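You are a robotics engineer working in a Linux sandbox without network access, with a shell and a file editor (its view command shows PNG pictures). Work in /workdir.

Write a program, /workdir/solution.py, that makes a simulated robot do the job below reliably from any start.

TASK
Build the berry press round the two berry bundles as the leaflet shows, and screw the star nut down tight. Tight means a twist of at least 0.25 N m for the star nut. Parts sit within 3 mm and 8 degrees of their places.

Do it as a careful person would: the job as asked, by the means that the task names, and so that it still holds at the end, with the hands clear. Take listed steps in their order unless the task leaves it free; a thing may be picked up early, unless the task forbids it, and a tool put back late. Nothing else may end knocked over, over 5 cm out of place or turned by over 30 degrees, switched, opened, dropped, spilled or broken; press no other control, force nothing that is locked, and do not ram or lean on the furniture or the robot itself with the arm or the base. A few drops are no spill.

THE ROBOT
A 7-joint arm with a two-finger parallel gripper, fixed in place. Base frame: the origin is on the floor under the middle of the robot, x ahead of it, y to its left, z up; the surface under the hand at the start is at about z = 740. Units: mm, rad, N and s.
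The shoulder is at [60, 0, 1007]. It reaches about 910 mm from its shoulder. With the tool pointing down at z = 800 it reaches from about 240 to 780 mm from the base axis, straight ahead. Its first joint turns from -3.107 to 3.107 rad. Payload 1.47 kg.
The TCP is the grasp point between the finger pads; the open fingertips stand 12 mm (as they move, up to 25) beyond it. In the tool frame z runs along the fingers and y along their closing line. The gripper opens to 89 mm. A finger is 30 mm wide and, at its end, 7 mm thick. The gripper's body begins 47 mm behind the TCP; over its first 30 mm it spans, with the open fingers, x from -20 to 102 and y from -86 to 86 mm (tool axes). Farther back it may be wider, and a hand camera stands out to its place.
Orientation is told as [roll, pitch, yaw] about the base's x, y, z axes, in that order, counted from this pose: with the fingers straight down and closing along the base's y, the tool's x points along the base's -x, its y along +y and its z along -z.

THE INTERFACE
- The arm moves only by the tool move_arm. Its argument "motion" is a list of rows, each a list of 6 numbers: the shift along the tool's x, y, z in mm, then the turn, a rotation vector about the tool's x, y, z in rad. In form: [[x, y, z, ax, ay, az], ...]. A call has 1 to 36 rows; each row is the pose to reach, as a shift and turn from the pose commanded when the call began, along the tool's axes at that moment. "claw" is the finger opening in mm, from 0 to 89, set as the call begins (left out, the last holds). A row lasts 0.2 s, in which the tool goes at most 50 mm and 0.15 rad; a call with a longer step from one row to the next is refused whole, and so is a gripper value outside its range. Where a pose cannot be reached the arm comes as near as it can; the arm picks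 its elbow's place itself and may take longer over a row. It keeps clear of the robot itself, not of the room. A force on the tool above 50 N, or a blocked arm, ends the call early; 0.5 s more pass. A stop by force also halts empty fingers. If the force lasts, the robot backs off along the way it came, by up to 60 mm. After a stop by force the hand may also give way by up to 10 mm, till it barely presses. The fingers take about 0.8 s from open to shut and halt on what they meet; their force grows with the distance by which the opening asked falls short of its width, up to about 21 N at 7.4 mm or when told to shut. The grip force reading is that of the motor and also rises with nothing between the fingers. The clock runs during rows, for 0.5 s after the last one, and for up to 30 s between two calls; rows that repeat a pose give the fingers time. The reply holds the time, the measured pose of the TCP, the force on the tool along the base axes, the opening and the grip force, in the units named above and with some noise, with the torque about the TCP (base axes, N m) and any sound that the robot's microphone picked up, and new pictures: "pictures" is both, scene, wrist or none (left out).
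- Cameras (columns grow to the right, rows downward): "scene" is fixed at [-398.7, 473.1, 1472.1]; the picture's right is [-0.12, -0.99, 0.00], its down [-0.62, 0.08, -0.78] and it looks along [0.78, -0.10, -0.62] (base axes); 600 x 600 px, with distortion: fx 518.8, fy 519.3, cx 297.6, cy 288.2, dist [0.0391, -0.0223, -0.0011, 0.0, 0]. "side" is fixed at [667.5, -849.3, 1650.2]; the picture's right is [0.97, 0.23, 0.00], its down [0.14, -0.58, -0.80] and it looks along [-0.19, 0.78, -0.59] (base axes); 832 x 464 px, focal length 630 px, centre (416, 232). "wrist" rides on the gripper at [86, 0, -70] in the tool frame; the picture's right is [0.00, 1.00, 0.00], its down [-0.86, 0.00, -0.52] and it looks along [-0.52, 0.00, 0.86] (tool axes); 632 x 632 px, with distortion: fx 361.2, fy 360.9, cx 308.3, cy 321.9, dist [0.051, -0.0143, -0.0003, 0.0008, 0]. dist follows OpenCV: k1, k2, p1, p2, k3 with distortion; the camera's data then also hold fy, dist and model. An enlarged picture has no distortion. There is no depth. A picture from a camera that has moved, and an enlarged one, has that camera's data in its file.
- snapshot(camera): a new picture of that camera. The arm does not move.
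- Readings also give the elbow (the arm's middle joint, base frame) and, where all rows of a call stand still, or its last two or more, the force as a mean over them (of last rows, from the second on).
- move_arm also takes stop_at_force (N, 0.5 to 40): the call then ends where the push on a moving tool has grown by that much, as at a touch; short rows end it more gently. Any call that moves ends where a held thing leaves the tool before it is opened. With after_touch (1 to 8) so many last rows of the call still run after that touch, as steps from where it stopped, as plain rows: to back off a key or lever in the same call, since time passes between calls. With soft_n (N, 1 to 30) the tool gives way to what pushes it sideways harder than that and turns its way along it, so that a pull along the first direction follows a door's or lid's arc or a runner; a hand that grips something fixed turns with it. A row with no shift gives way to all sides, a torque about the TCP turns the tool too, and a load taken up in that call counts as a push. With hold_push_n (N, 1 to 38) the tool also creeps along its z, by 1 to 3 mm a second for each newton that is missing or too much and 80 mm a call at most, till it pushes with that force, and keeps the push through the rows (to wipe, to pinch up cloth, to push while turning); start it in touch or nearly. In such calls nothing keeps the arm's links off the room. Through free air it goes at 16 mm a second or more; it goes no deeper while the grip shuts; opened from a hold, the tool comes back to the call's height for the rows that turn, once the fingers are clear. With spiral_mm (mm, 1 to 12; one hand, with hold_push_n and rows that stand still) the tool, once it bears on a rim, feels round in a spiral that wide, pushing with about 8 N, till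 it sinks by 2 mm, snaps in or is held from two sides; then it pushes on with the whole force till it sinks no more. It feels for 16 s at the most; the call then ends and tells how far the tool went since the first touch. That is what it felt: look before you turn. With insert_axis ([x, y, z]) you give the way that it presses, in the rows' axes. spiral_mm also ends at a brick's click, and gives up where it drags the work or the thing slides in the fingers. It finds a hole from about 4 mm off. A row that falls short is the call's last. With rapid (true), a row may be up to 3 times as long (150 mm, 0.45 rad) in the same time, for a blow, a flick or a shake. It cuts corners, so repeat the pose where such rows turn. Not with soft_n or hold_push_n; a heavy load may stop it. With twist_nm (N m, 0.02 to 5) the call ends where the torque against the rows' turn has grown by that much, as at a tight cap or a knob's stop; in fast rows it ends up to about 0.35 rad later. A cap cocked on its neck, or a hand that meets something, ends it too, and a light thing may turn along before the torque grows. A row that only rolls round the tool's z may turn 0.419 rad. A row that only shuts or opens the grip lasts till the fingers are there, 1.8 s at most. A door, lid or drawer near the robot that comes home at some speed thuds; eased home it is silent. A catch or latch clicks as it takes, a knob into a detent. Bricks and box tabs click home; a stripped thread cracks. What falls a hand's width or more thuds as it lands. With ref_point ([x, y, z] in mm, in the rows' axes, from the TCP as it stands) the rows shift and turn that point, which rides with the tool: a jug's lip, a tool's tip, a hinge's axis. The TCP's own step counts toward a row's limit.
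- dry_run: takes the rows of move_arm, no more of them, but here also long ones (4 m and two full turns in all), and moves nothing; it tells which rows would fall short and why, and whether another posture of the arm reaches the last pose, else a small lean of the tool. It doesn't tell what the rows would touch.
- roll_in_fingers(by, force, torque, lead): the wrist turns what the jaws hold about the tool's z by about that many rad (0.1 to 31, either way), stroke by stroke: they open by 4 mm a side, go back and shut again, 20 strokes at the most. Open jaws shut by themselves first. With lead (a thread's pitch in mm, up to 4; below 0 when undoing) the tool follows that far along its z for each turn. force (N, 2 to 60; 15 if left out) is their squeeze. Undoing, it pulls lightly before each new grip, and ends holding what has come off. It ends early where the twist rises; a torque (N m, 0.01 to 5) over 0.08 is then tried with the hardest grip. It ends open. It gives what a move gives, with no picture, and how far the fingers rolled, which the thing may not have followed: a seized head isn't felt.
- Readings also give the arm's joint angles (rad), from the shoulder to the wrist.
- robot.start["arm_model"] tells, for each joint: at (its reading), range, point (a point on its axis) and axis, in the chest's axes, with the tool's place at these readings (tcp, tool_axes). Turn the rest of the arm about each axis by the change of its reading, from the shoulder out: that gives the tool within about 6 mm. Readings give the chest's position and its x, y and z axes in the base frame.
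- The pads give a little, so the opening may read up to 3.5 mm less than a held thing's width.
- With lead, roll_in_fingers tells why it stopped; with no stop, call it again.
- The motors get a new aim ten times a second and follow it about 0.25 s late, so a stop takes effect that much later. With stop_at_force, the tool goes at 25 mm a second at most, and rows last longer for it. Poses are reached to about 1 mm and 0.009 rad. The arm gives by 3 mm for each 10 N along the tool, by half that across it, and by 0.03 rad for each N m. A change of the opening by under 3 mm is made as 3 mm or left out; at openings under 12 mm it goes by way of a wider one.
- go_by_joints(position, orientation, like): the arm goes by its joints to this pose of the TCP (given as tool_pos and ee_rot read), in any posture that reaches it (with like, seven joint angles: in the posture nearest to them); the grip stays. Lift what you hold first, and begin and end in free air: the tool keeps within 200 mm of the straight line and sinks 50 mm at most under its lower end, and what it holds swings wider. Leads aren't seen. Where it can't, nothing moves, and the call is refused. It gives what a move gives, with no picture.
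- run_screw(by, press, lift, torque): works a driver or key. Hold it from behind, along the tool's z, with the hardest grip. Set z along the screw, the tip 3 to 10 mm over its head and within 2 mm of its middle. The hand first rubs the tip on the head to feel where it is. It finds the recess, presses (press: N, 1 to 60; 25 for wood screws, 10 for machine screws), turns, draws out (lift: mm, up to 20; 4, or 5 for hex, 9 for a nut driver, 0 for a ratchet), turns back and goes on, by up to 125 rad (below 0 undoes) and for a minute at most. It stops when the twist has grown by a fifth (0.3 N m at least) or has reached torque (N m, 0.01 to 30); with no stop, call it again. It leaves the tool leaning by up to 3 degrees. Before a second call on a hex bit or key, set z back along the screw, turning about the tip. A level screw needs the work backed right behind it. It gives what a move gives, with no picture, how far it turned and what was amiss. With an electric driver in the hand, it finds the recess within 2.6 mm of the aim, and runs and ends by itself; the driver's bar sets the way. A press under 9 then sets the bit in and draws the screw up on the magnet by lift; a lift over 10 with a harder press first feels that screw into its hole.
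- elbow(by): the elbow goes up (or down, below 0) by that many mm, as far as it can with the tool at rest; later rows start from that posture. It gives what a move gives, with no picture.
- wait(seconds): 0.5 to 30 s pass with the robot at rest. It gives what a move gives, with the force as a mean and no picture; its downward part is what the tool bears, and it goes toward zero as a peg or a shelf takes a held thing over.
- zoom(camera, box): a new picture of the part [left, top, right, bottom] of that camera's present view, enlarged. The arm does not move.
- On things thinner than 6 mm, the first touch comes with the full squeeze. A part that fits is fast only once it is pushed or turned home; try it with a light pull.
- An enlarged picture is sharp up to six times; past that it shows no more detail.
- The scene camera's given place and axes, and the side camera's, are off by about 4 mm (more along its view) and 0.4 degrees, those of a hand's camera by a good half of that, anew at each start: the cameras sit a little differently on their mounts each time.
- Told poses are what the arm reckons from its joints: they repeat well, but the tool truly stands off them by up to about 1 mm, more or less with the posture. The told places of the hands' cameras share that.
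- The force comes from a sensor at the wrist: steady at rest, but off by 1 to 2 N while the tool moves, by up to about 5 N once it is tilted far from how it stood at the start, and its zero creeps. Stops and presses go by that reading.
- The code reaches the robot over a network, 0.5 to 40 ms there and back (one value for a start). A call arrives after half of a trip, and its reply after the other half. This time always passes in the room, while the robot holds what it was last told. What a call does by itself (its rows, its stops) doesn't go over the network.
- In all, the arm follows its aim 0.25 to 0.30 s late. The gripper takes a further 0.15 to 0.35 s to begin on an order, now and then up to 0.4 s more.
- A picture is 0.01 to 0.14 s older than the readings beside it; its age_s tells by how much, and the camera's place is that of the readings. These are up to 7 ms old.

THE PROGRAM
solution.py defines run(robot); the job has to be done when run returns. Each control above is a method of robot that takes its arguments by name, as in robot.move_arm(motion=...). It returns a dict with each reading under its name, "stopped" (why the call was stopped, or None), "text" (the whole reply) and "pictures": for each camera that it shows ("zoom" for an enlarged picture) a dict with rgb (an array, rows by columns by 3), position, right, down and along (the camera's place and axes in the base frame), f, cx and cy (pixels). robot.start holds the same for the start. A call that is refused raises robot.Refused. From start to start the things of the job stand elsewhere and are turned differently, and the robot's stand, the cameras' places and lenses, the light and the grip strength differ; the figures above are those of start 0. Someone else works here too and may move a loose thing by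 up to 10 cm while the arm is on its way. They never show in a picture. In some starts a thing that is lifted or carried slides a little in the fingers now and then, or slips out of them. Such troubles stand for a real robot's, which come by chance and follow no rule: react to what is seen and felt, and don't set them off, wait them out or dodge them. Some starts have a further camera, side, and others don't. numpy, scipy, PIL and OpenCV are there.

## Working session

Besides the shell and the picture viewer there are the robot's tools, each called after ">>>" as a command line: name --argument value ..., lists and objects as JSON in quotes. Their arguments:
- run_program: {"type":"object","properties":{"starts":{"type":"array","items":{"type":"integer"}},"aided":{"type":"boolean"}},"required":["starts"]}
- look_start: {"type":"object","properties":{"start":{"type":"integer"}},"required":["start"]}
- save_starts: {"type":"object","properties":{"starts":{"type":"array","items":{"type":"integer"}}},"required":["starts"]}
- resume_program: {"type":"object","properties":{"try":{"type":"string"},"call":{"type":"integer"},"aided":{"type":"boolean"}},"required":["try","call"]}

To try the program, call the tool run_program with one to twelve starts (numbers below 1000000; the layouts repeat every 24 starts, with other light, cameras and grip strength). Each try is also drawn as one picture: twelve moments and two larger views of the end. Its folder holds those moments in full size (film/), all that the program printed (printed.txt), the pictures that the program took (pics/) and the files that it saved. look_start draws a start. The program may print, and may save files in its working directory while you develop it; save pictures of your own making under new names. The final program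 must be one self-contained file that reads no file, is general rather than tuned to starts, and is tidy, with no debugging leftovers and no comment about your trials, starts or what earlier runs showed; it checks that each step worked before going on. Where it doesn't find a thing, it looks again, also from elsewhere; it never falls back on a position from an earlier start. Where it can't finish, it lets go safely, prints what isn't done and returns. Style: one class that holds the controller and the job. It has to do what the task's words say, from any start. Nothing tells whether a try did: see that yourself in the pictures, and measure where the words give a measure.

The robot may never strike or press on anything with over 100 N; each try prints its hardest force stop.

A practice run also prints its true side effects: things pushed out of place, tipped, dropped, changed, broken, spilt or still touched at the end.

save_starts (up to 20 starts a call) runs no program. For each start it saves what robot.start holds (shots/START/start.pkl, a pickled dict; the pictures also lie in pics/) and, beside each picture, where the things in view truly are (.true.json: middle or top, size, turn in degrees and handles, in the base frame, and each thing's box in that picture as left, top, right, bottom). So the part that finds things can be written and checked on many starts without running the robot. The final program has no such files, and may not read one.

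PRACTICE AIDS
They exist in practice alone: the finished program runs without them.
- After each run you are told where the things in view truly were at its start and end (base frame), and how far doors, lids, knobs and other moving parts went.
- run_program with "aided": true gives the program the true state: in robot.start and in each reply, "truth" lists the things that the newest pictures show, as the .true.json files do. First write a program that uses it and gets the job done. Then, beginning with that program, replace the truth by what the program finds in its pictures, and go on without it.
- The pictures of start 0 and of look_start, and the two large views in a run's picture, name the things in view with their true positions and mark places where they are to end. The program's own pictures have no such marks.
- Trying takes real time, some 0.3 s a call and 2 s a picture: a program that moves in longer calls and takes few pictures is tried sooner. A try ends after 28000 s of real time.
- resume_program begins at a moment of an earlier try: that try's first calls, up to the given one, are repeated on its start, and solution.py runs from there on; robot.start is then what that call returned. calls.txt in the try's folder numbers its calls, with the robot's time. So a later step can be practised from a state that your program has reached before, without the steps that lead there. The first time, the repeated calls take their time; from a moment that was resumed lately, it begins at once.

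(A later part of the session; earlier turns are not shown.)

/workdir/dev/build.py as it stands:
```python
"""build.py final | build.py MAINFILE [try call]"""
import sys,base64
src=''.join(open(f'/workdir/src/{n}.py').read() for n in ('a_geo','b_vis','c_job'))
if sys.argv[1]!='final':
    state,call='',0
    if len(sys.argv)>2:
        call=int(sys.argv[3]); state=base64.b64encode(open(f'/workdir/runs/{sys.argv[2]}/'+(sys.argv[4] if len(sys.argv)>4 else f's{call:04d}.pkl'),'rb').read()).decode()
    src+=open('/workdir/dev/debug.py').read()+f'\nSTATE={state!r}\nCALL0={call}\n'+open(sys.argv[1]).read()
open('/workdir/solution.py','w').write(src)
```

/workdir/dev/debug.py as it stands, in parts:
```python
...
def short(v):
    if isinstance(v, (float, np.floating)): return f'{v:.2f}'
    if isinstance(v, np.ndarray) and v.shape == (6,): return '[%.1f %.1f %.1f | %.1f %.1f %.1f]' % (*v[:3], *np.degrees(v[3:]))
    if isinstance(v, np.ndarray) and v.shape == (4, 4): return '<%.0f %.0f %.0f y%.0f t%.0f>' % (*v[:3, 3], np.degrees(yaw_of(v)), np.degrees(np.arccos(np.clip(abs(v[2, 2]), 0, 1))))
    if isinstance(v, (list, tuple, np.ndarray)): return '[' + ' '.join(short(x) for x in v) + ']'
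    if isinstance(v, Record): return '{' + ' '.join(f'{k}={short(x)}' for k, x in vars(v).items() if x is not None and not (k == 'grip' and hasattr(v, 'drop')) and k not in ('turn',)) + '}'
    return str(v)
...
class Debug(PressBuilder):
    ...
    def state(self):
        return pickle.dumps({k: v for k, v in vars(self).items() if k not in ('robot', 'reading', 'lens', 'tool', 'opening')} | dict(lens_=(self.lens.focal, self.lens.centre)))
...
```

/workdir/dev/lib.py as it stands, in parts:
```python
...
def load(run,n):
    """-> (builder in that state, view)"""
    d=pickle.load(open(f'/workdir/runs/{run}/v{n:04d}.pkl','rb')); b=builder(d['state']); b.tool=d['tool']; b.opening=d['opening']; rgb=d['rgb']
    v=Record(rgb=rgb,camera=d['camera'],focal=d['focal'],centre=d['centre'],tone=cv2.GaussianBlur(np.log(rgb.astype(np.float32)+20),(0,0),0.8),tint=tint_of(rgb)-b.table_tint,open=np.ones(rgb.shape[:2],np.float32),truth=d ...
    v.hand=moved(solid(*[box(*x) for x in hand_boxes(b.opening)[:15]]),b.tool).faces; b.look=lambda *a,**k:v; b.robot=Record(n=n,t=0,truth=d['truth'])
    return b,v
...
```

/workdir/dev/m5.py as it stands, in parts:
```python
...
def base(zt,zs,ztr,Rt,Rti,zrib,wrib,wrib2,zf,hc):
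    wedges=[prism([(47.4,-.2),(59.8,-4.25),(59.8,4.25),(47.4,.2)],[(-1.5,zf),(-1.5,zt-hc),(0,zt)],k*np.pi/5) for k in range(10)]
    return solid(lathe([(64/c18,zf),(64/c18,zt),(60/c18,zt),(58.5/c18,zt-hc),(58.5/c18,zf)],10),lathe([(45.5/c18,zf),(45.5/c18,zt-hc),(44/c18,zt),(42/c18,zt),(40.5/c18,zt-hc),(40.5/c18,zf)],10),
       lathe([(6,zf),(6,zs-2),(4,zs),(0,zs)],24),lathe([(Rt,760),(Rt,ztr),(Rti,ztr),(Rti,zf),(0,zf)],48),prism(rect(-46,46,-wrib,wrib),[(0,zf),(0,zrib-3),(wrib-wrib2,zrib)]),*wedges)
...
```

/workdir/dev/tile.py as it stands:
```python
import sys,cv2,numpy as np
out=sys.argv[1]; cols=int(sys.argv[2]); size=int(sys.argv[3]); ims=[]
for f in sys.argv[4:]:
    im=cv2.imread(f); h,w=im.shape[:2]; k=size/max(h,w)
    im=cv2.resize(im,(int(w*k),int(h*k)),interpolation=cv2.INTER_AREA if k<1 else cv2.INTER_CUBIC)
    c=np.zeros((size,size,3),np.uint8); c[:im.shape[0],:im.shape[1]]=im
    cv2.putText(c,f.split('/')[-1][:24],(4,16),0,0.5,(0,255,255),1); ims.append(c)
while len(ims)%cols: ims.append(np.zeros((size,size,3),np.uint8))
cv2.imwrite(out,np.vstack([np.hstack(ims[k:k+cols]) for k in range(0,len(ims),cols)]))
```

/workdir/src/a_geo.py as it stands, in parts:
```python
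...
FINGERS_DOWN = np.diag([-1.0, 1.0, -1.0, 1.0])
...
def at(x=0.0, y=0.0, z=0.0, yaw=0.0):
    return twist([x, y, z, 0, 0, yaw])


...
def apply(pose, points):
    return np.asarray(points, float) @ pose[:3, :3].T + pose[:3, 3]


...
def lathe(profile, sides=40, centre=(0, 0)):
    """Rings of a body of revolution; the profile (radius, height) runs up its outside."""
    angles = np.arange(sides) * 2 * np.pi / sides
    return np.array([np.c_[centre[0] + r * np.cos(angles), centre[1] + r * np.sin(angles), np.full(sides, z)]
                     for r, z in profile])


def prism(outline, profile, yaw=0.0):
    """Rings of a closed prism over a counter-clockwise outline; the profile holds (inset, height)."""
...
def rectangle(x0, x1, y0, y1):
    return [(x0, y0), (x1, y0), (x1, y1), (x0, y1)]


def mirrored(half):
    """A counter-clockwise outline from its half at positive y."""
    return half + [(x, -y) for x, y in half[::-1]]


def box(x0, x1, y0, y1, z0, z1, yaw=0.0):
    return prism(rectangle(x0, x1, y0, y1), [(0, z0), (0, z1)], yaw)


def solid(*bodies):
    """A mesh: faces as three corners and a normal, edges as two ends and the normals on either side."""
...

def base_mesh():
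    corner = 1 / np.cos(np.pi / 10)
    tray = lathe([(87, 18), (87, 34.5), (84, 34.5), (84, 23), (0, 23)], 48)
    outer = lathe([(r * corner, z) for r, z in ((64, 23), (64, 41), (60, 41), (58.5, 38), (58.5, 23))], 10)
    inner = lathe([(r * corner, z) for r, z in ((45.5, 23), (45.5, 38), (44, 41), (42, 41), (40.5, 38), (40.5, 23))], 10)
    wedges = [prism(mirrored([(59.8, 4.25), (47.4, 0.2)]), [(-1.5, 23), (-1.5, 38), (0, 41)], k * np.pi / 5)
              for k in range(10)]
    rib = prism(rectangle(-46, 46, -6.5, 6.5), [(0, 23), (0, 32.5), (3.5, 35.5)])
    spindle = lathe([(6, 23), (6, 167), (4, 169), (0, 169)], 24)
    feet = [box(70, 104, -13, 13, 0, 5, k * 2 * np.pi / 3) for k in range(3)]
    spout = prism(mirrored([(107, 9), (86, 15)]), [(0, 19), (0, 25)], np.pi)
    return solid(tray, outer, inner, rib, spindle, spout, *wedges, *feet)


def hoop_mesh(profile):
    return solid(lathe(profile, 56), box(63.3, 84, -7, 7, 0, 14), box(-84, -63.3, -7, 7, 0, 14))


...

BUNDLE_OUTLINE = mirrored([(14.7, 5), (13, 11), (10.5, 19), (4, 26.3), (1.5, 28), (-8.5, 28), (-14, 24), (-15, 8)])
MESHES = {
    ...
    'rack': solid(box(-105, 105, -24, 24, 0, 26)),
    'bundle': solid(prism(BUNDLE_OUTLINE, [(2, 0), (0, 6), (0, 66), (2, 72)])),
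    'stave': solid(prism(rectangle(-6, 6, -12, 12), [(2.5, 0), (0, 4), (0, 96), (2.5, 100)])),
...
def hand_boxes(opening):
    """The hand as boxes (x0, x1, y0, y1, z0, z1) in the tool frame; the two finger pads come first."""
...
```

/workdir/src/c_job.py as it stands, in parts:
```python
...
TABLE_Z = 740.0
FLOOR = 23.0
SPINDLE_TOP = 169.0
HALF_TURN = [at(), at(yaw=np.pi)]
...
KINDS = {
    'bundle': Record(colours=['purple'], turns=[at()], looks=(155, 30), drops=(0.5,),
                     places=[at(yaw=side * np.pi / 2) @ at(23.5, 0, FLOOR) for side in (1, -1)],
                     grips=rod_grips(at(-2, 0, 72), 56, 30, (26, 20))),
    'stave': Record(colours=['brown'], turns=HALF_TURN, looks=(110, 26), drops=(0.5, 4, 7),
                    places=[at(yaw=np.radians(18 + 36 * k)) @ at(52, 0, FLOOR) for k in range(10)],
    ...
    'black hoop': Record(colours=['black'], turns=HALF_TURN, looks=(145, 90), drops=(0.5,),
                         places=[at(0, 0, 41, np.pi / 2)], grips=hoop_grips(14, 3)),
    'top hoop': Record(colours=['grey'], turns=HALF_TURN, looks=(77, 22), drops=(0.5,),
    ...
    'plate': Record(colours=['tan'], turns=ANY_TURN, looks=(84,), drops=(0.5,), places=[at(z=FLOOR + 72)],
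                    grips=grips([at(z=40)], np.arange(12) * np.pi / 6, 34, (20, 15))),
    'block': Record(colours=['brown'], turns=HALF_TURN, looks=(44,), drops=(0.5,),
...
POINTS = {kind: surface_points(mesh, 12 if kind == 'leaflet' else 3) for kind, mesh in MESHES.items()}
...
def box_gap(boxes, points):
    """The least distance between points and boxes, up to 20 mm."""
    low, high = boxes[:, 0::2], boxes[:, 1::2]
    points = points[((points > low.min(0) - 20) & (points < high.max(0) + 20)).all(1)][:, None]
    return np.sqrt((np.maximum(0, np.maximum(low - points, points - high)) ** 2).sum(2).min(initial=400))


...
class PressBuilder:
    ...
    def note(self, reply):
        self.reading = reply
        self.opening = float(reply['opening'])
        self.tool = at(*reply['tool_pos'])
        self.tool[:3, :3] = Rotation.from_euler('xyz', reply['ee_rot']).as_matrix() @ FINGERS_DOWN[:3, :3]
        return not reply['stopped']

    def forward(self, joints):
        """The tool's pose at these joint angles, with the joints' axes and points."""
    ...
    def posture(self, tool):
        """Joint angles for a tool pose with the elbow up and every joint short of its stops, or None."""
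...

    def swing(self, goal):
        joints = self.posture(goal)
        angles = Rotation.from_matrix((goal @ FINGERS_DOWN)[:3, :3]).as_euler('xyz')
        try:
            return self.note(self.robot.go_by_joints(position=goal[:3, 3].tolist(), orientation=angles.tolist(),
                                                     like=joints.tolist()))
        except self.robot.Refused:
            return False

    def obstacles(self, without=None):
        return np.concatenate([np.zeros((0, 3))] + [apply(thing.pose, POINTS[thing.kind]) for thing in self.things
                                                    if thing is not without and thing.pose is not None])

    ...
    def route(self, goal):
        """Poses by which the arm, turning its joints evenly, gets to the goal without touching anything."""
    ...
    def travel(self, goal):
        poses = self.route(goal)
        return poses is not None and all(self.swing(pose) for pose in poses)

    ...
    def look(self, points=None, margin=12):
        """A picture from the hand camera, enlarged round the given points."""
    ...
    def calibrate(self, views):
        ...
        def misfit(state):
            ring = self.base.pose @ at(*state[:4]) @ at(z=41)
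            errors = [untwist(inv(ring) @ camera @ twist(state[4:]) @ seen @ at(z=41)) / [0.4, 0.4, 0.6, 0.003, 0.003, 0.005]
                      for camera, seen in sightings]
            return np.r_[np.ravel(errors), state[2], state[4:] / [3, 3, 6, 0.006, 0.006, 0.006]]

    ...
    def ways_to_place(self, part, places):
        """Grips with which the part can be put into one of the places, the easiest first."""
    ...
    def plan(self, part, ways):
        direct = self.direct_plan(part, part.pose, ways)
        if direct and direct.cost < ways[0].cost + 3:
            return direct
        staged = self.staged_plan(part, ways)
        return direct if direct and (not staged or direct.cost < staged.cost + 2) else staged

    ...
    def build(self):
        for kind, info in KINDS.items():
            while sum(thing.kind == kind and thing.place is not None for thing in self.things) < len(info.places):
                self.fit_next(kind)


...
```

View /workdir/dev/t.png

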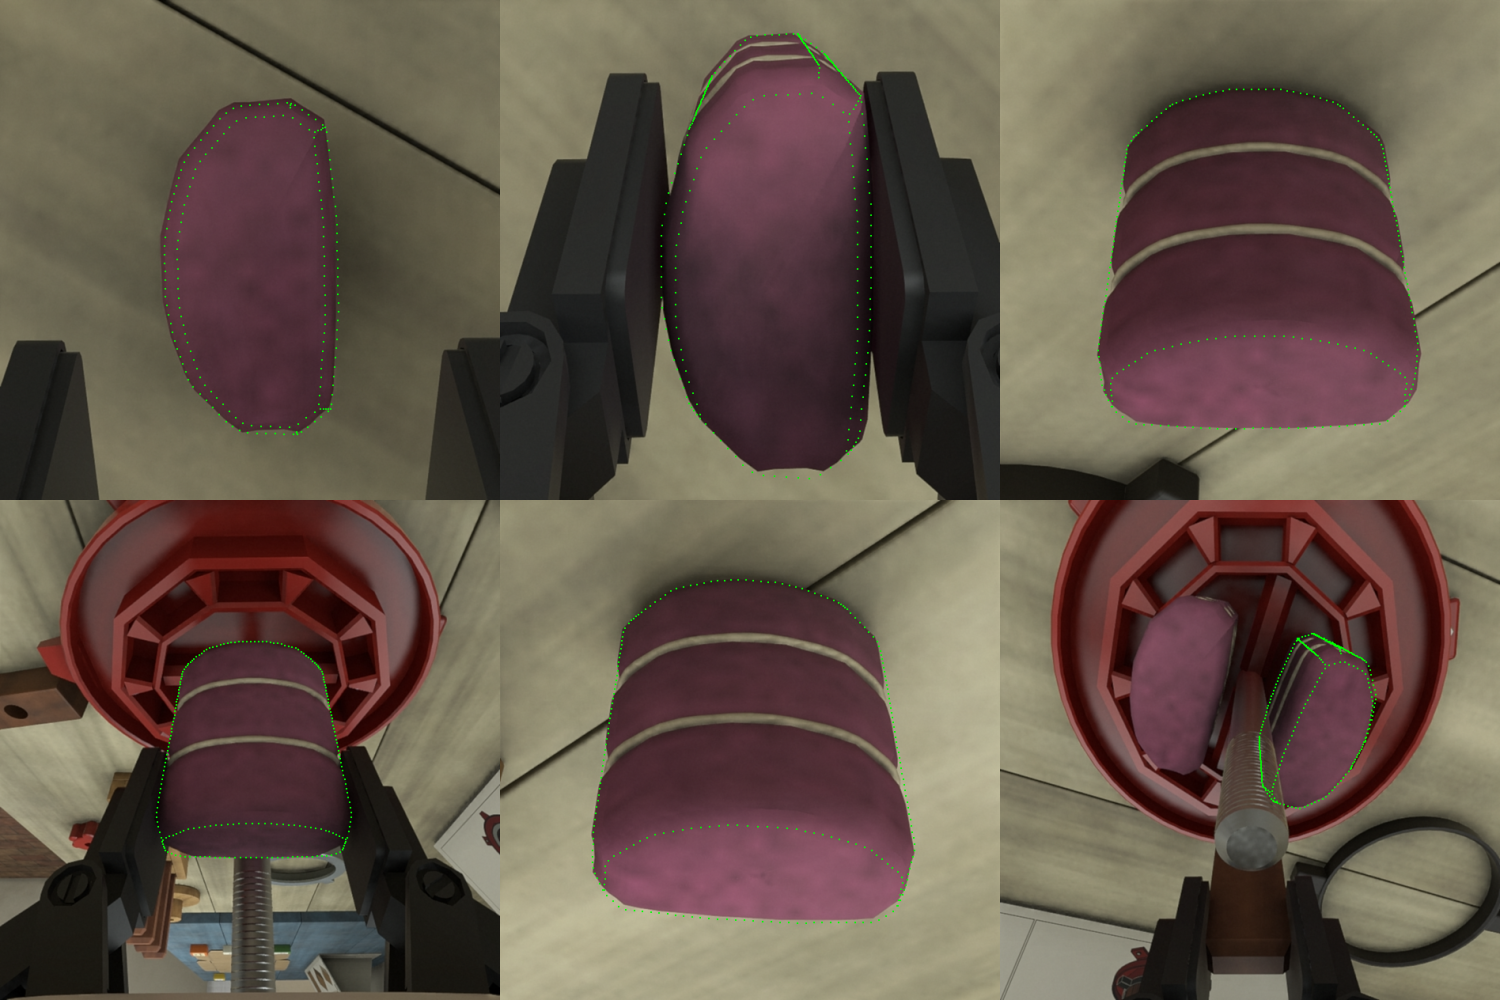

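```bash
cd /workdir
python - <<'E'
s=open('src/a_geo.py').read()
s=s.replace("mirrored([(14.7, 5), (13, 11), (10.5, 19), (4, 26.3), (1.5, 28), (-8.5, 28), (-14, 24), (-15, 8)])","mirrored([(14.1, 5), (12.8, 11), (10.2, 18.8), (2, 27.4), (-7.7, 27.8), (-13.4, 23.5), (-14.9, 8)])")
s=s.replace("[(2, 0), (0, 6), (0, 66), (2, 72)]","[(2.7, 0), (0, 7), (0, 65), (2.7, 72)]")
a=s.index('def base_mesh'); b=s.index('def hoop_mesh')
s=s[:a]+'''def base_mesh():
    def decagon(profile):
        return lathe([(apothem / np.cos(np.pi / 10), z) for apothem, z in profile], 10)

    tray = lathe([(87, 17), (87, 33.5), (84, 33.5), (84, 22), (0, 22)], 48)
    outer = decagon([(64, 22), (64, 40), (60, 40), (58.5, 37), (58.5, 22)])
    inner = decagon([(45.5, 22), (45.5, 37), (44, 40), (42, 40), (40.5, 37), (40.5, 22)])
    wedges = [prism(mirrored([(59.8, 4.25), (47.4, 0.2)]), [(-1.5, 22), (-1.5, 37), (0, 40)], k * np.pi / 5)
              for k in range(10)]
    rib = prism(rectangle(-46, 46, -6.5, 6.5), [(0, 22), (0, 31.5), (3.5, 34.5)])
    spindle = lathe([(6, 22), (6, 166), (4, 168), (0, 168)], 24)
    feet = [box(70, 104, -13, 13, 0, 4, k * 2 * np.pi / 3) for k in range(3)]
    spout = prism(mirrored([(107, 9), (86, 15)]), [(0, 18), (0, 24)], np.pi)
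    return solid(tray, outer, inner, rib, spindle, spout, *wedges, *feet)


'''+s[b:]
open('src/a_geo.py','w').write(s)
s=open('src/c_job.py').read()
s=s.replace('FLOOR = 23.0','FLOOR = 22.0').replace('SPINDLE_TOP = 169.0','SPINDLE_TOP = 168.0').replace('at(0, 0, 41, np.pi / 2)','at(0, 0, 40, np.pi / 2)').replace('at(z=41)','at(z=40)')
a=s.index('    def swing'); b=s.index('    def obstacles')
s=s[:a]+'''    def swing(self, joints, splits=2):
        """Turns the joints evenly to these angles, in halves where the tool would swing wide."""
        start = np.array(self.reading['joint angles'])
        path = np.array([self.forward(start + (joints - start) * share)[0][:3, 3] for share in np.linspace(0, 1, 9)])
        line = np.linspace(path[0], path[-1], 9)
        if not splits or (norm(path - line, axis=1).max() < 170 and path[:, 2].min() > line[:, 2].min() - 35):
            goal = self.forward(joints)[0]
            angles = Rotation.from_matrix((goal @ FINGERS_DOWN)[:3, :3]).as_euler('xyz')
            try:
                return self.note(self.robot.go_by_joints(position=goal[:3, 3].tolist(), orientation=angles.tolist(),
                                                         like=joints.tolist()))
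            except self.robot.Refused:
                pass
        return splits > 0 and self.swing((start + joints) / 2, splits - 1) and self.swing(joints, splits - 1)

'''+s[b:]
s=s.replace("all(self.swing(pose) for pose in poses)","all(self.swing(self.posture(pose)) for pose in poses)")
open('src/c_job.py','w').write(s)
E
cat > dev/m_x1.py <<'E'
def main(b):
    b.base.pose[2,3]+=1
    for t in b.things:
        if t.place is not None: t.place=min(KINDS[t.kind].places,key=lambda p:norm(p-t.place))
    b.build()
    open(f's{b.robot.n:04d}.pkl', 'wb').write(b.state()); print('NUT at', b.robot.n, b.reading['joint angles'], b.tool[:3,3])
    b.look()
E
python dev/build.py dev/m_x1.py 011_start0 217
```

```text
(no output)
```

>>> resume_program --try "011_start0" --call 217 --aided true

```text
start 0: the program ran to its end; ended at 585 s after 67 calls; force stops 0; side effects: none; picture: runs/012_start0/film.png
truly, at the start (base frame, mm): berry bundle middle [391.0, 761.0, 776.0], turned 166.0 degrees; berry bundle middle [95.0, 619.0, 776.0], turned -177.0 degrees; oak stave middle [129.0, 537.0, 798.0], turned -61.0 degrees; oak stave middle [151.0, 499.0, 798.0], turned -61.0 degrees; oak stave middle [172.0, 460.0, 798.0], turned -61.0 degrees; oak stave middle [193.0, 421.0, 798.0], turned -61.0 degrees; oak stave middle [214.0, 383.0, 798.0], turned -61.0 degrees; oak stave middle [491.0, 196.0, 798.0], turned -49.0 degrees; oak stave middle [519.0, 162.0, 798.0], turned -49.0 degrees; oak stave middle [548.0, 129.0, 798.0], turned -49.0 degrees; oak stave middle [577.0, 96.0, 798.0], turned -49.0 degrees; oak stave middle [606.0, 63.0, 798.0], turned -49.0 degrees; black hoop middle [412.0, 558.0, 747.0], turned -41.0 degrees; rimmed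 top hoop middle [734.0, 162.0, 748.0], turned 175.0 degrees; pressing plate middle [710.0, -74.0, 760.0], turned 98.0 degrees; pressing block middle [372.0, 250.0, 751.0], turned 55.0 degrees
truly, at the end (base frame, mm): berry bundle middle [427.0, 393.0, 798.0], turned 134.0 degrees; berry bundle middle [464.0, 357.0, 798.0], turned -42.0 degrees; oak stave middle [492.0, 398.0, 812.0], turned -153.0 degrees; oak stave middle [482.0, 339.0, 812.0], turned 135.0 degrees; oak stave middle [422.0, 329.0, 812.0], turned 63.0 degrees; oak stave middle [394.0, 383.0, 812.0], turned -9.0 degrees; oak stave middle [409.0, 411.0, 812.0], turned -44.0 degrees; oak stave middle [469.0, 421.0, 812.0], turned -117.0 degrees; oak stave middle [438.0, 427.0, 812.0], turned -81.0 degrees; oak stave middle [399.0, 351.0, 812.0], turned 27.0 degrees; oak stave middle [454.0, 323.0, 812.0], turned 100.0 degrees; oak stave middle [497.0, 367.0, 812.0], turned 171.0 degrees; black hoop middle [445.0, 376.0, 787.0], turned -45.0 degrees; rimmed top hoop middle [734.0, 162.0, 748.0], turned 175.0 degrees; pressing plate middle [710.0, -74.0, 760.0], turned 98.0 degrees; pressing block middle [372.0, 250.0, 751.0], turned 55.0 degrees
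ft=[0.42 0.18 -0.10] force=[0.20 0.80 -0.40] free=True
#259 t523 seated stave quality=0.94 off=[0.4 -0.5 -0.3 | 0.1 -0.3 -0.3] | err [0.05 0.41 -0.14] yaw 0 tilt 0
== #259 black hoop cpu 23
#259 t523 plan black hoop plan={grip={tool=<84 -0 31 y-0 t3> width=14 cost=0.65} way={place=<0 0 40 y90 t0> drop=0.50 tool=<385 434 812 y136 t3> cost=0.78} cost=1.32}
#264 t538 measure black hoop score=0.51 quality=0.79 all=[[0.51 0.79]] <412 558 740 y139 t0> | err [-0.27 0.06 -0.39] yaw 0 tilt 0
#267 t543 gripped black hoop width=14 opening=16.00 force=20.50
#271 t550 held black hoop quality=0.81 slid=[-0.6 0.4 -0.7 | 0.1 1.4 -0.0] | err [0.19 0.16 -1.79] yaw 0 tilt 0
#271 t550 base base quality=0.77 off=[0.2 0.4 0.2 | -0.1 0.1 -0.4]
#274 t554 held black hoop quality=0.85 slid=[0.1 -0.1 -0.0 | 0.0 -0.1 -0.0] | err [0.19 0.09 -1.36] yaw 0 tilt 1
#274 t554 base base quality=0.80 off=[0.5 0.3 0.3 | -0.0 0.0 -0.5]
#276 t563 lowered black hoop left=[-0.18 0.49 -0.34] force=[-0.30 0.10 -2.30] free=True
#279 t567 seated black hoop quality=0.79 off=[-1.8 0.0 -1.2 | -0.3 1.4 -0.5] | err [1.62 -2.27 -1.07] yaw -0 tilt 0
== #279 top hoop cpu 32
#279 t567 plan top hoop plan={grip={tool=<84 0 31 y180 t0> width=14 cost=0.50} way={place=<0 0 108 y90 t0> drop=0.50 tool=<386 433 880 y-44 t0> cost=0.62} cost=0.96}
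#280 t573 plan top hoop plan={grip={tool=<84 0 31 y180 t0> width=14 cost=0.50} way={place=<0 0 108 y90 t0> drop=0.50 tool=<386 433 880 y-44 t0> cost=0.62} cost=0.96}
#281 t576 plan top hoop plan={grip={tool=<84 0 31 y180 t0> width=14 cost=0.50} way={place=<0 0 108 y90 t0> drop=0.50 tool=<386 433 880 y-44 t0> cost=0.62} cost=0.96}
#282 t579 plan top hoop plan={grip={tool=<84 0 31 y180 t0> width=14 cost=0.50} way={place=<0 0 108 y90 t0> drop=0.50 tool=<386 433 880 y-44 t0> cost=0.62} cost=0.96}
#283 t582 plan top hoop plan={grip={tool=<84 0 31 y180 t0> width=14 cost=0.50} way={place=<0 0 108 y90 t0> drop=0.50 tool=<386 433 880 y-44 t0> cost=0.62} cost=0.96}
Traceback (most recent call last):
  File "solution.py", line 1099, in run
    try: main(b)
         ~~~~^^^
  File "solution.py", line 1109, in main
    b.build()
    ~~~~~~~^^
  File "solution.py", line 1030, in build
    self.fit_next(kind)
    ~~~~~~~~~~~~~^^^^^^
  File "solution.py", line 1091, in fit_next
    return super().fit_next(kind)
           ~~~~~~~~~~~~~~~~^^^^^^
  File "solution.py", line 1019, in fit_next
    raise RuntimeError(f'the {kind} is not in its place')
RuntimeError: the top hoop is not in its place
```

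```bash
cd /workdir; cat > dev/k7.py <<'E'
exec(open('/workdir/dev/lib.py').read())
b,v=load('012_start0',279); b.opening=26; j=b.posture(b.tool); print(j, short(b.tool)); b.reading={'joint angles':j}
part=[t for t in b.things if t.kind=='top hoop'][0]
ways=b.ways_to_place(part,KINDS['top hoop'].places); p=b.plan(part,ways); g=part.pose@p.turn@p.grip.tool@at(z=-65); print(short(g),b.posture(g))
for t in b.things:
    P=apply(t.pose,POINTS[t.kind]); print(t.kind,[round(box_gap(hand_boxes(26),apply(inv(x),P)),1) for x in (b.tool,g)],end='; ')
print(b.route(g))
E
python dev/k7.py; ls runs/012_start0/o*.jpg | tail -8 | xargs python dev/tile.py dev/t.png 4 470
```

```text
[ 0.96  0.37  0.    1.88 -0.09  0.91 -1.34] <383 438 861 y135 t4>
<653 167 836 y-3 t0> [0.27 0.62 0.   1.55 0.   0.97 0.33]
base [np.float64(20.0), np.float64(20.0)]; leaflet [np.float64(20.0), np.float64(20.0)]; rack [np.float64(20.0), np.float64(20.0)]; stave [np.float64(20.0), np.float64(20.0)]; stave [np.float64(20.0), np.float64(20.0)]; stave [np.float64(20.0), np.float64(20.0)]; stave [np.float64(18.6), np.float64(20.0)]; stave [np.float64(20.0), np.float64(20.0)]; rack [np.float64(20.0), np.float64(20.0)]; stave [np.float64(13.6), np.float64(20.0)]; stave [np.float64(19.1), np.float64(20.0)]; stave [np.float64(20.0), np.float64(20.0)]; stave [np.float64(20.0), np.float64(20.0)]; stave [np.float64(20.0), np.float64(20.0)]; bundle [np.float64(20.0), np.float64(20.0)]; bundle [np.float64(20.0), np.float64(20.0)]; top hoop [np.float64(20.0), np.float64(20.0)]; plate [np.float64(20.0), np.float64(20.0)]; block [np.float64(20.0), np.float64(20.0)]; nut [np.float64(20.0), np.float64(20.0)]; black hoop [np.float64(20.0), np.float64(20.0)]; None
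```

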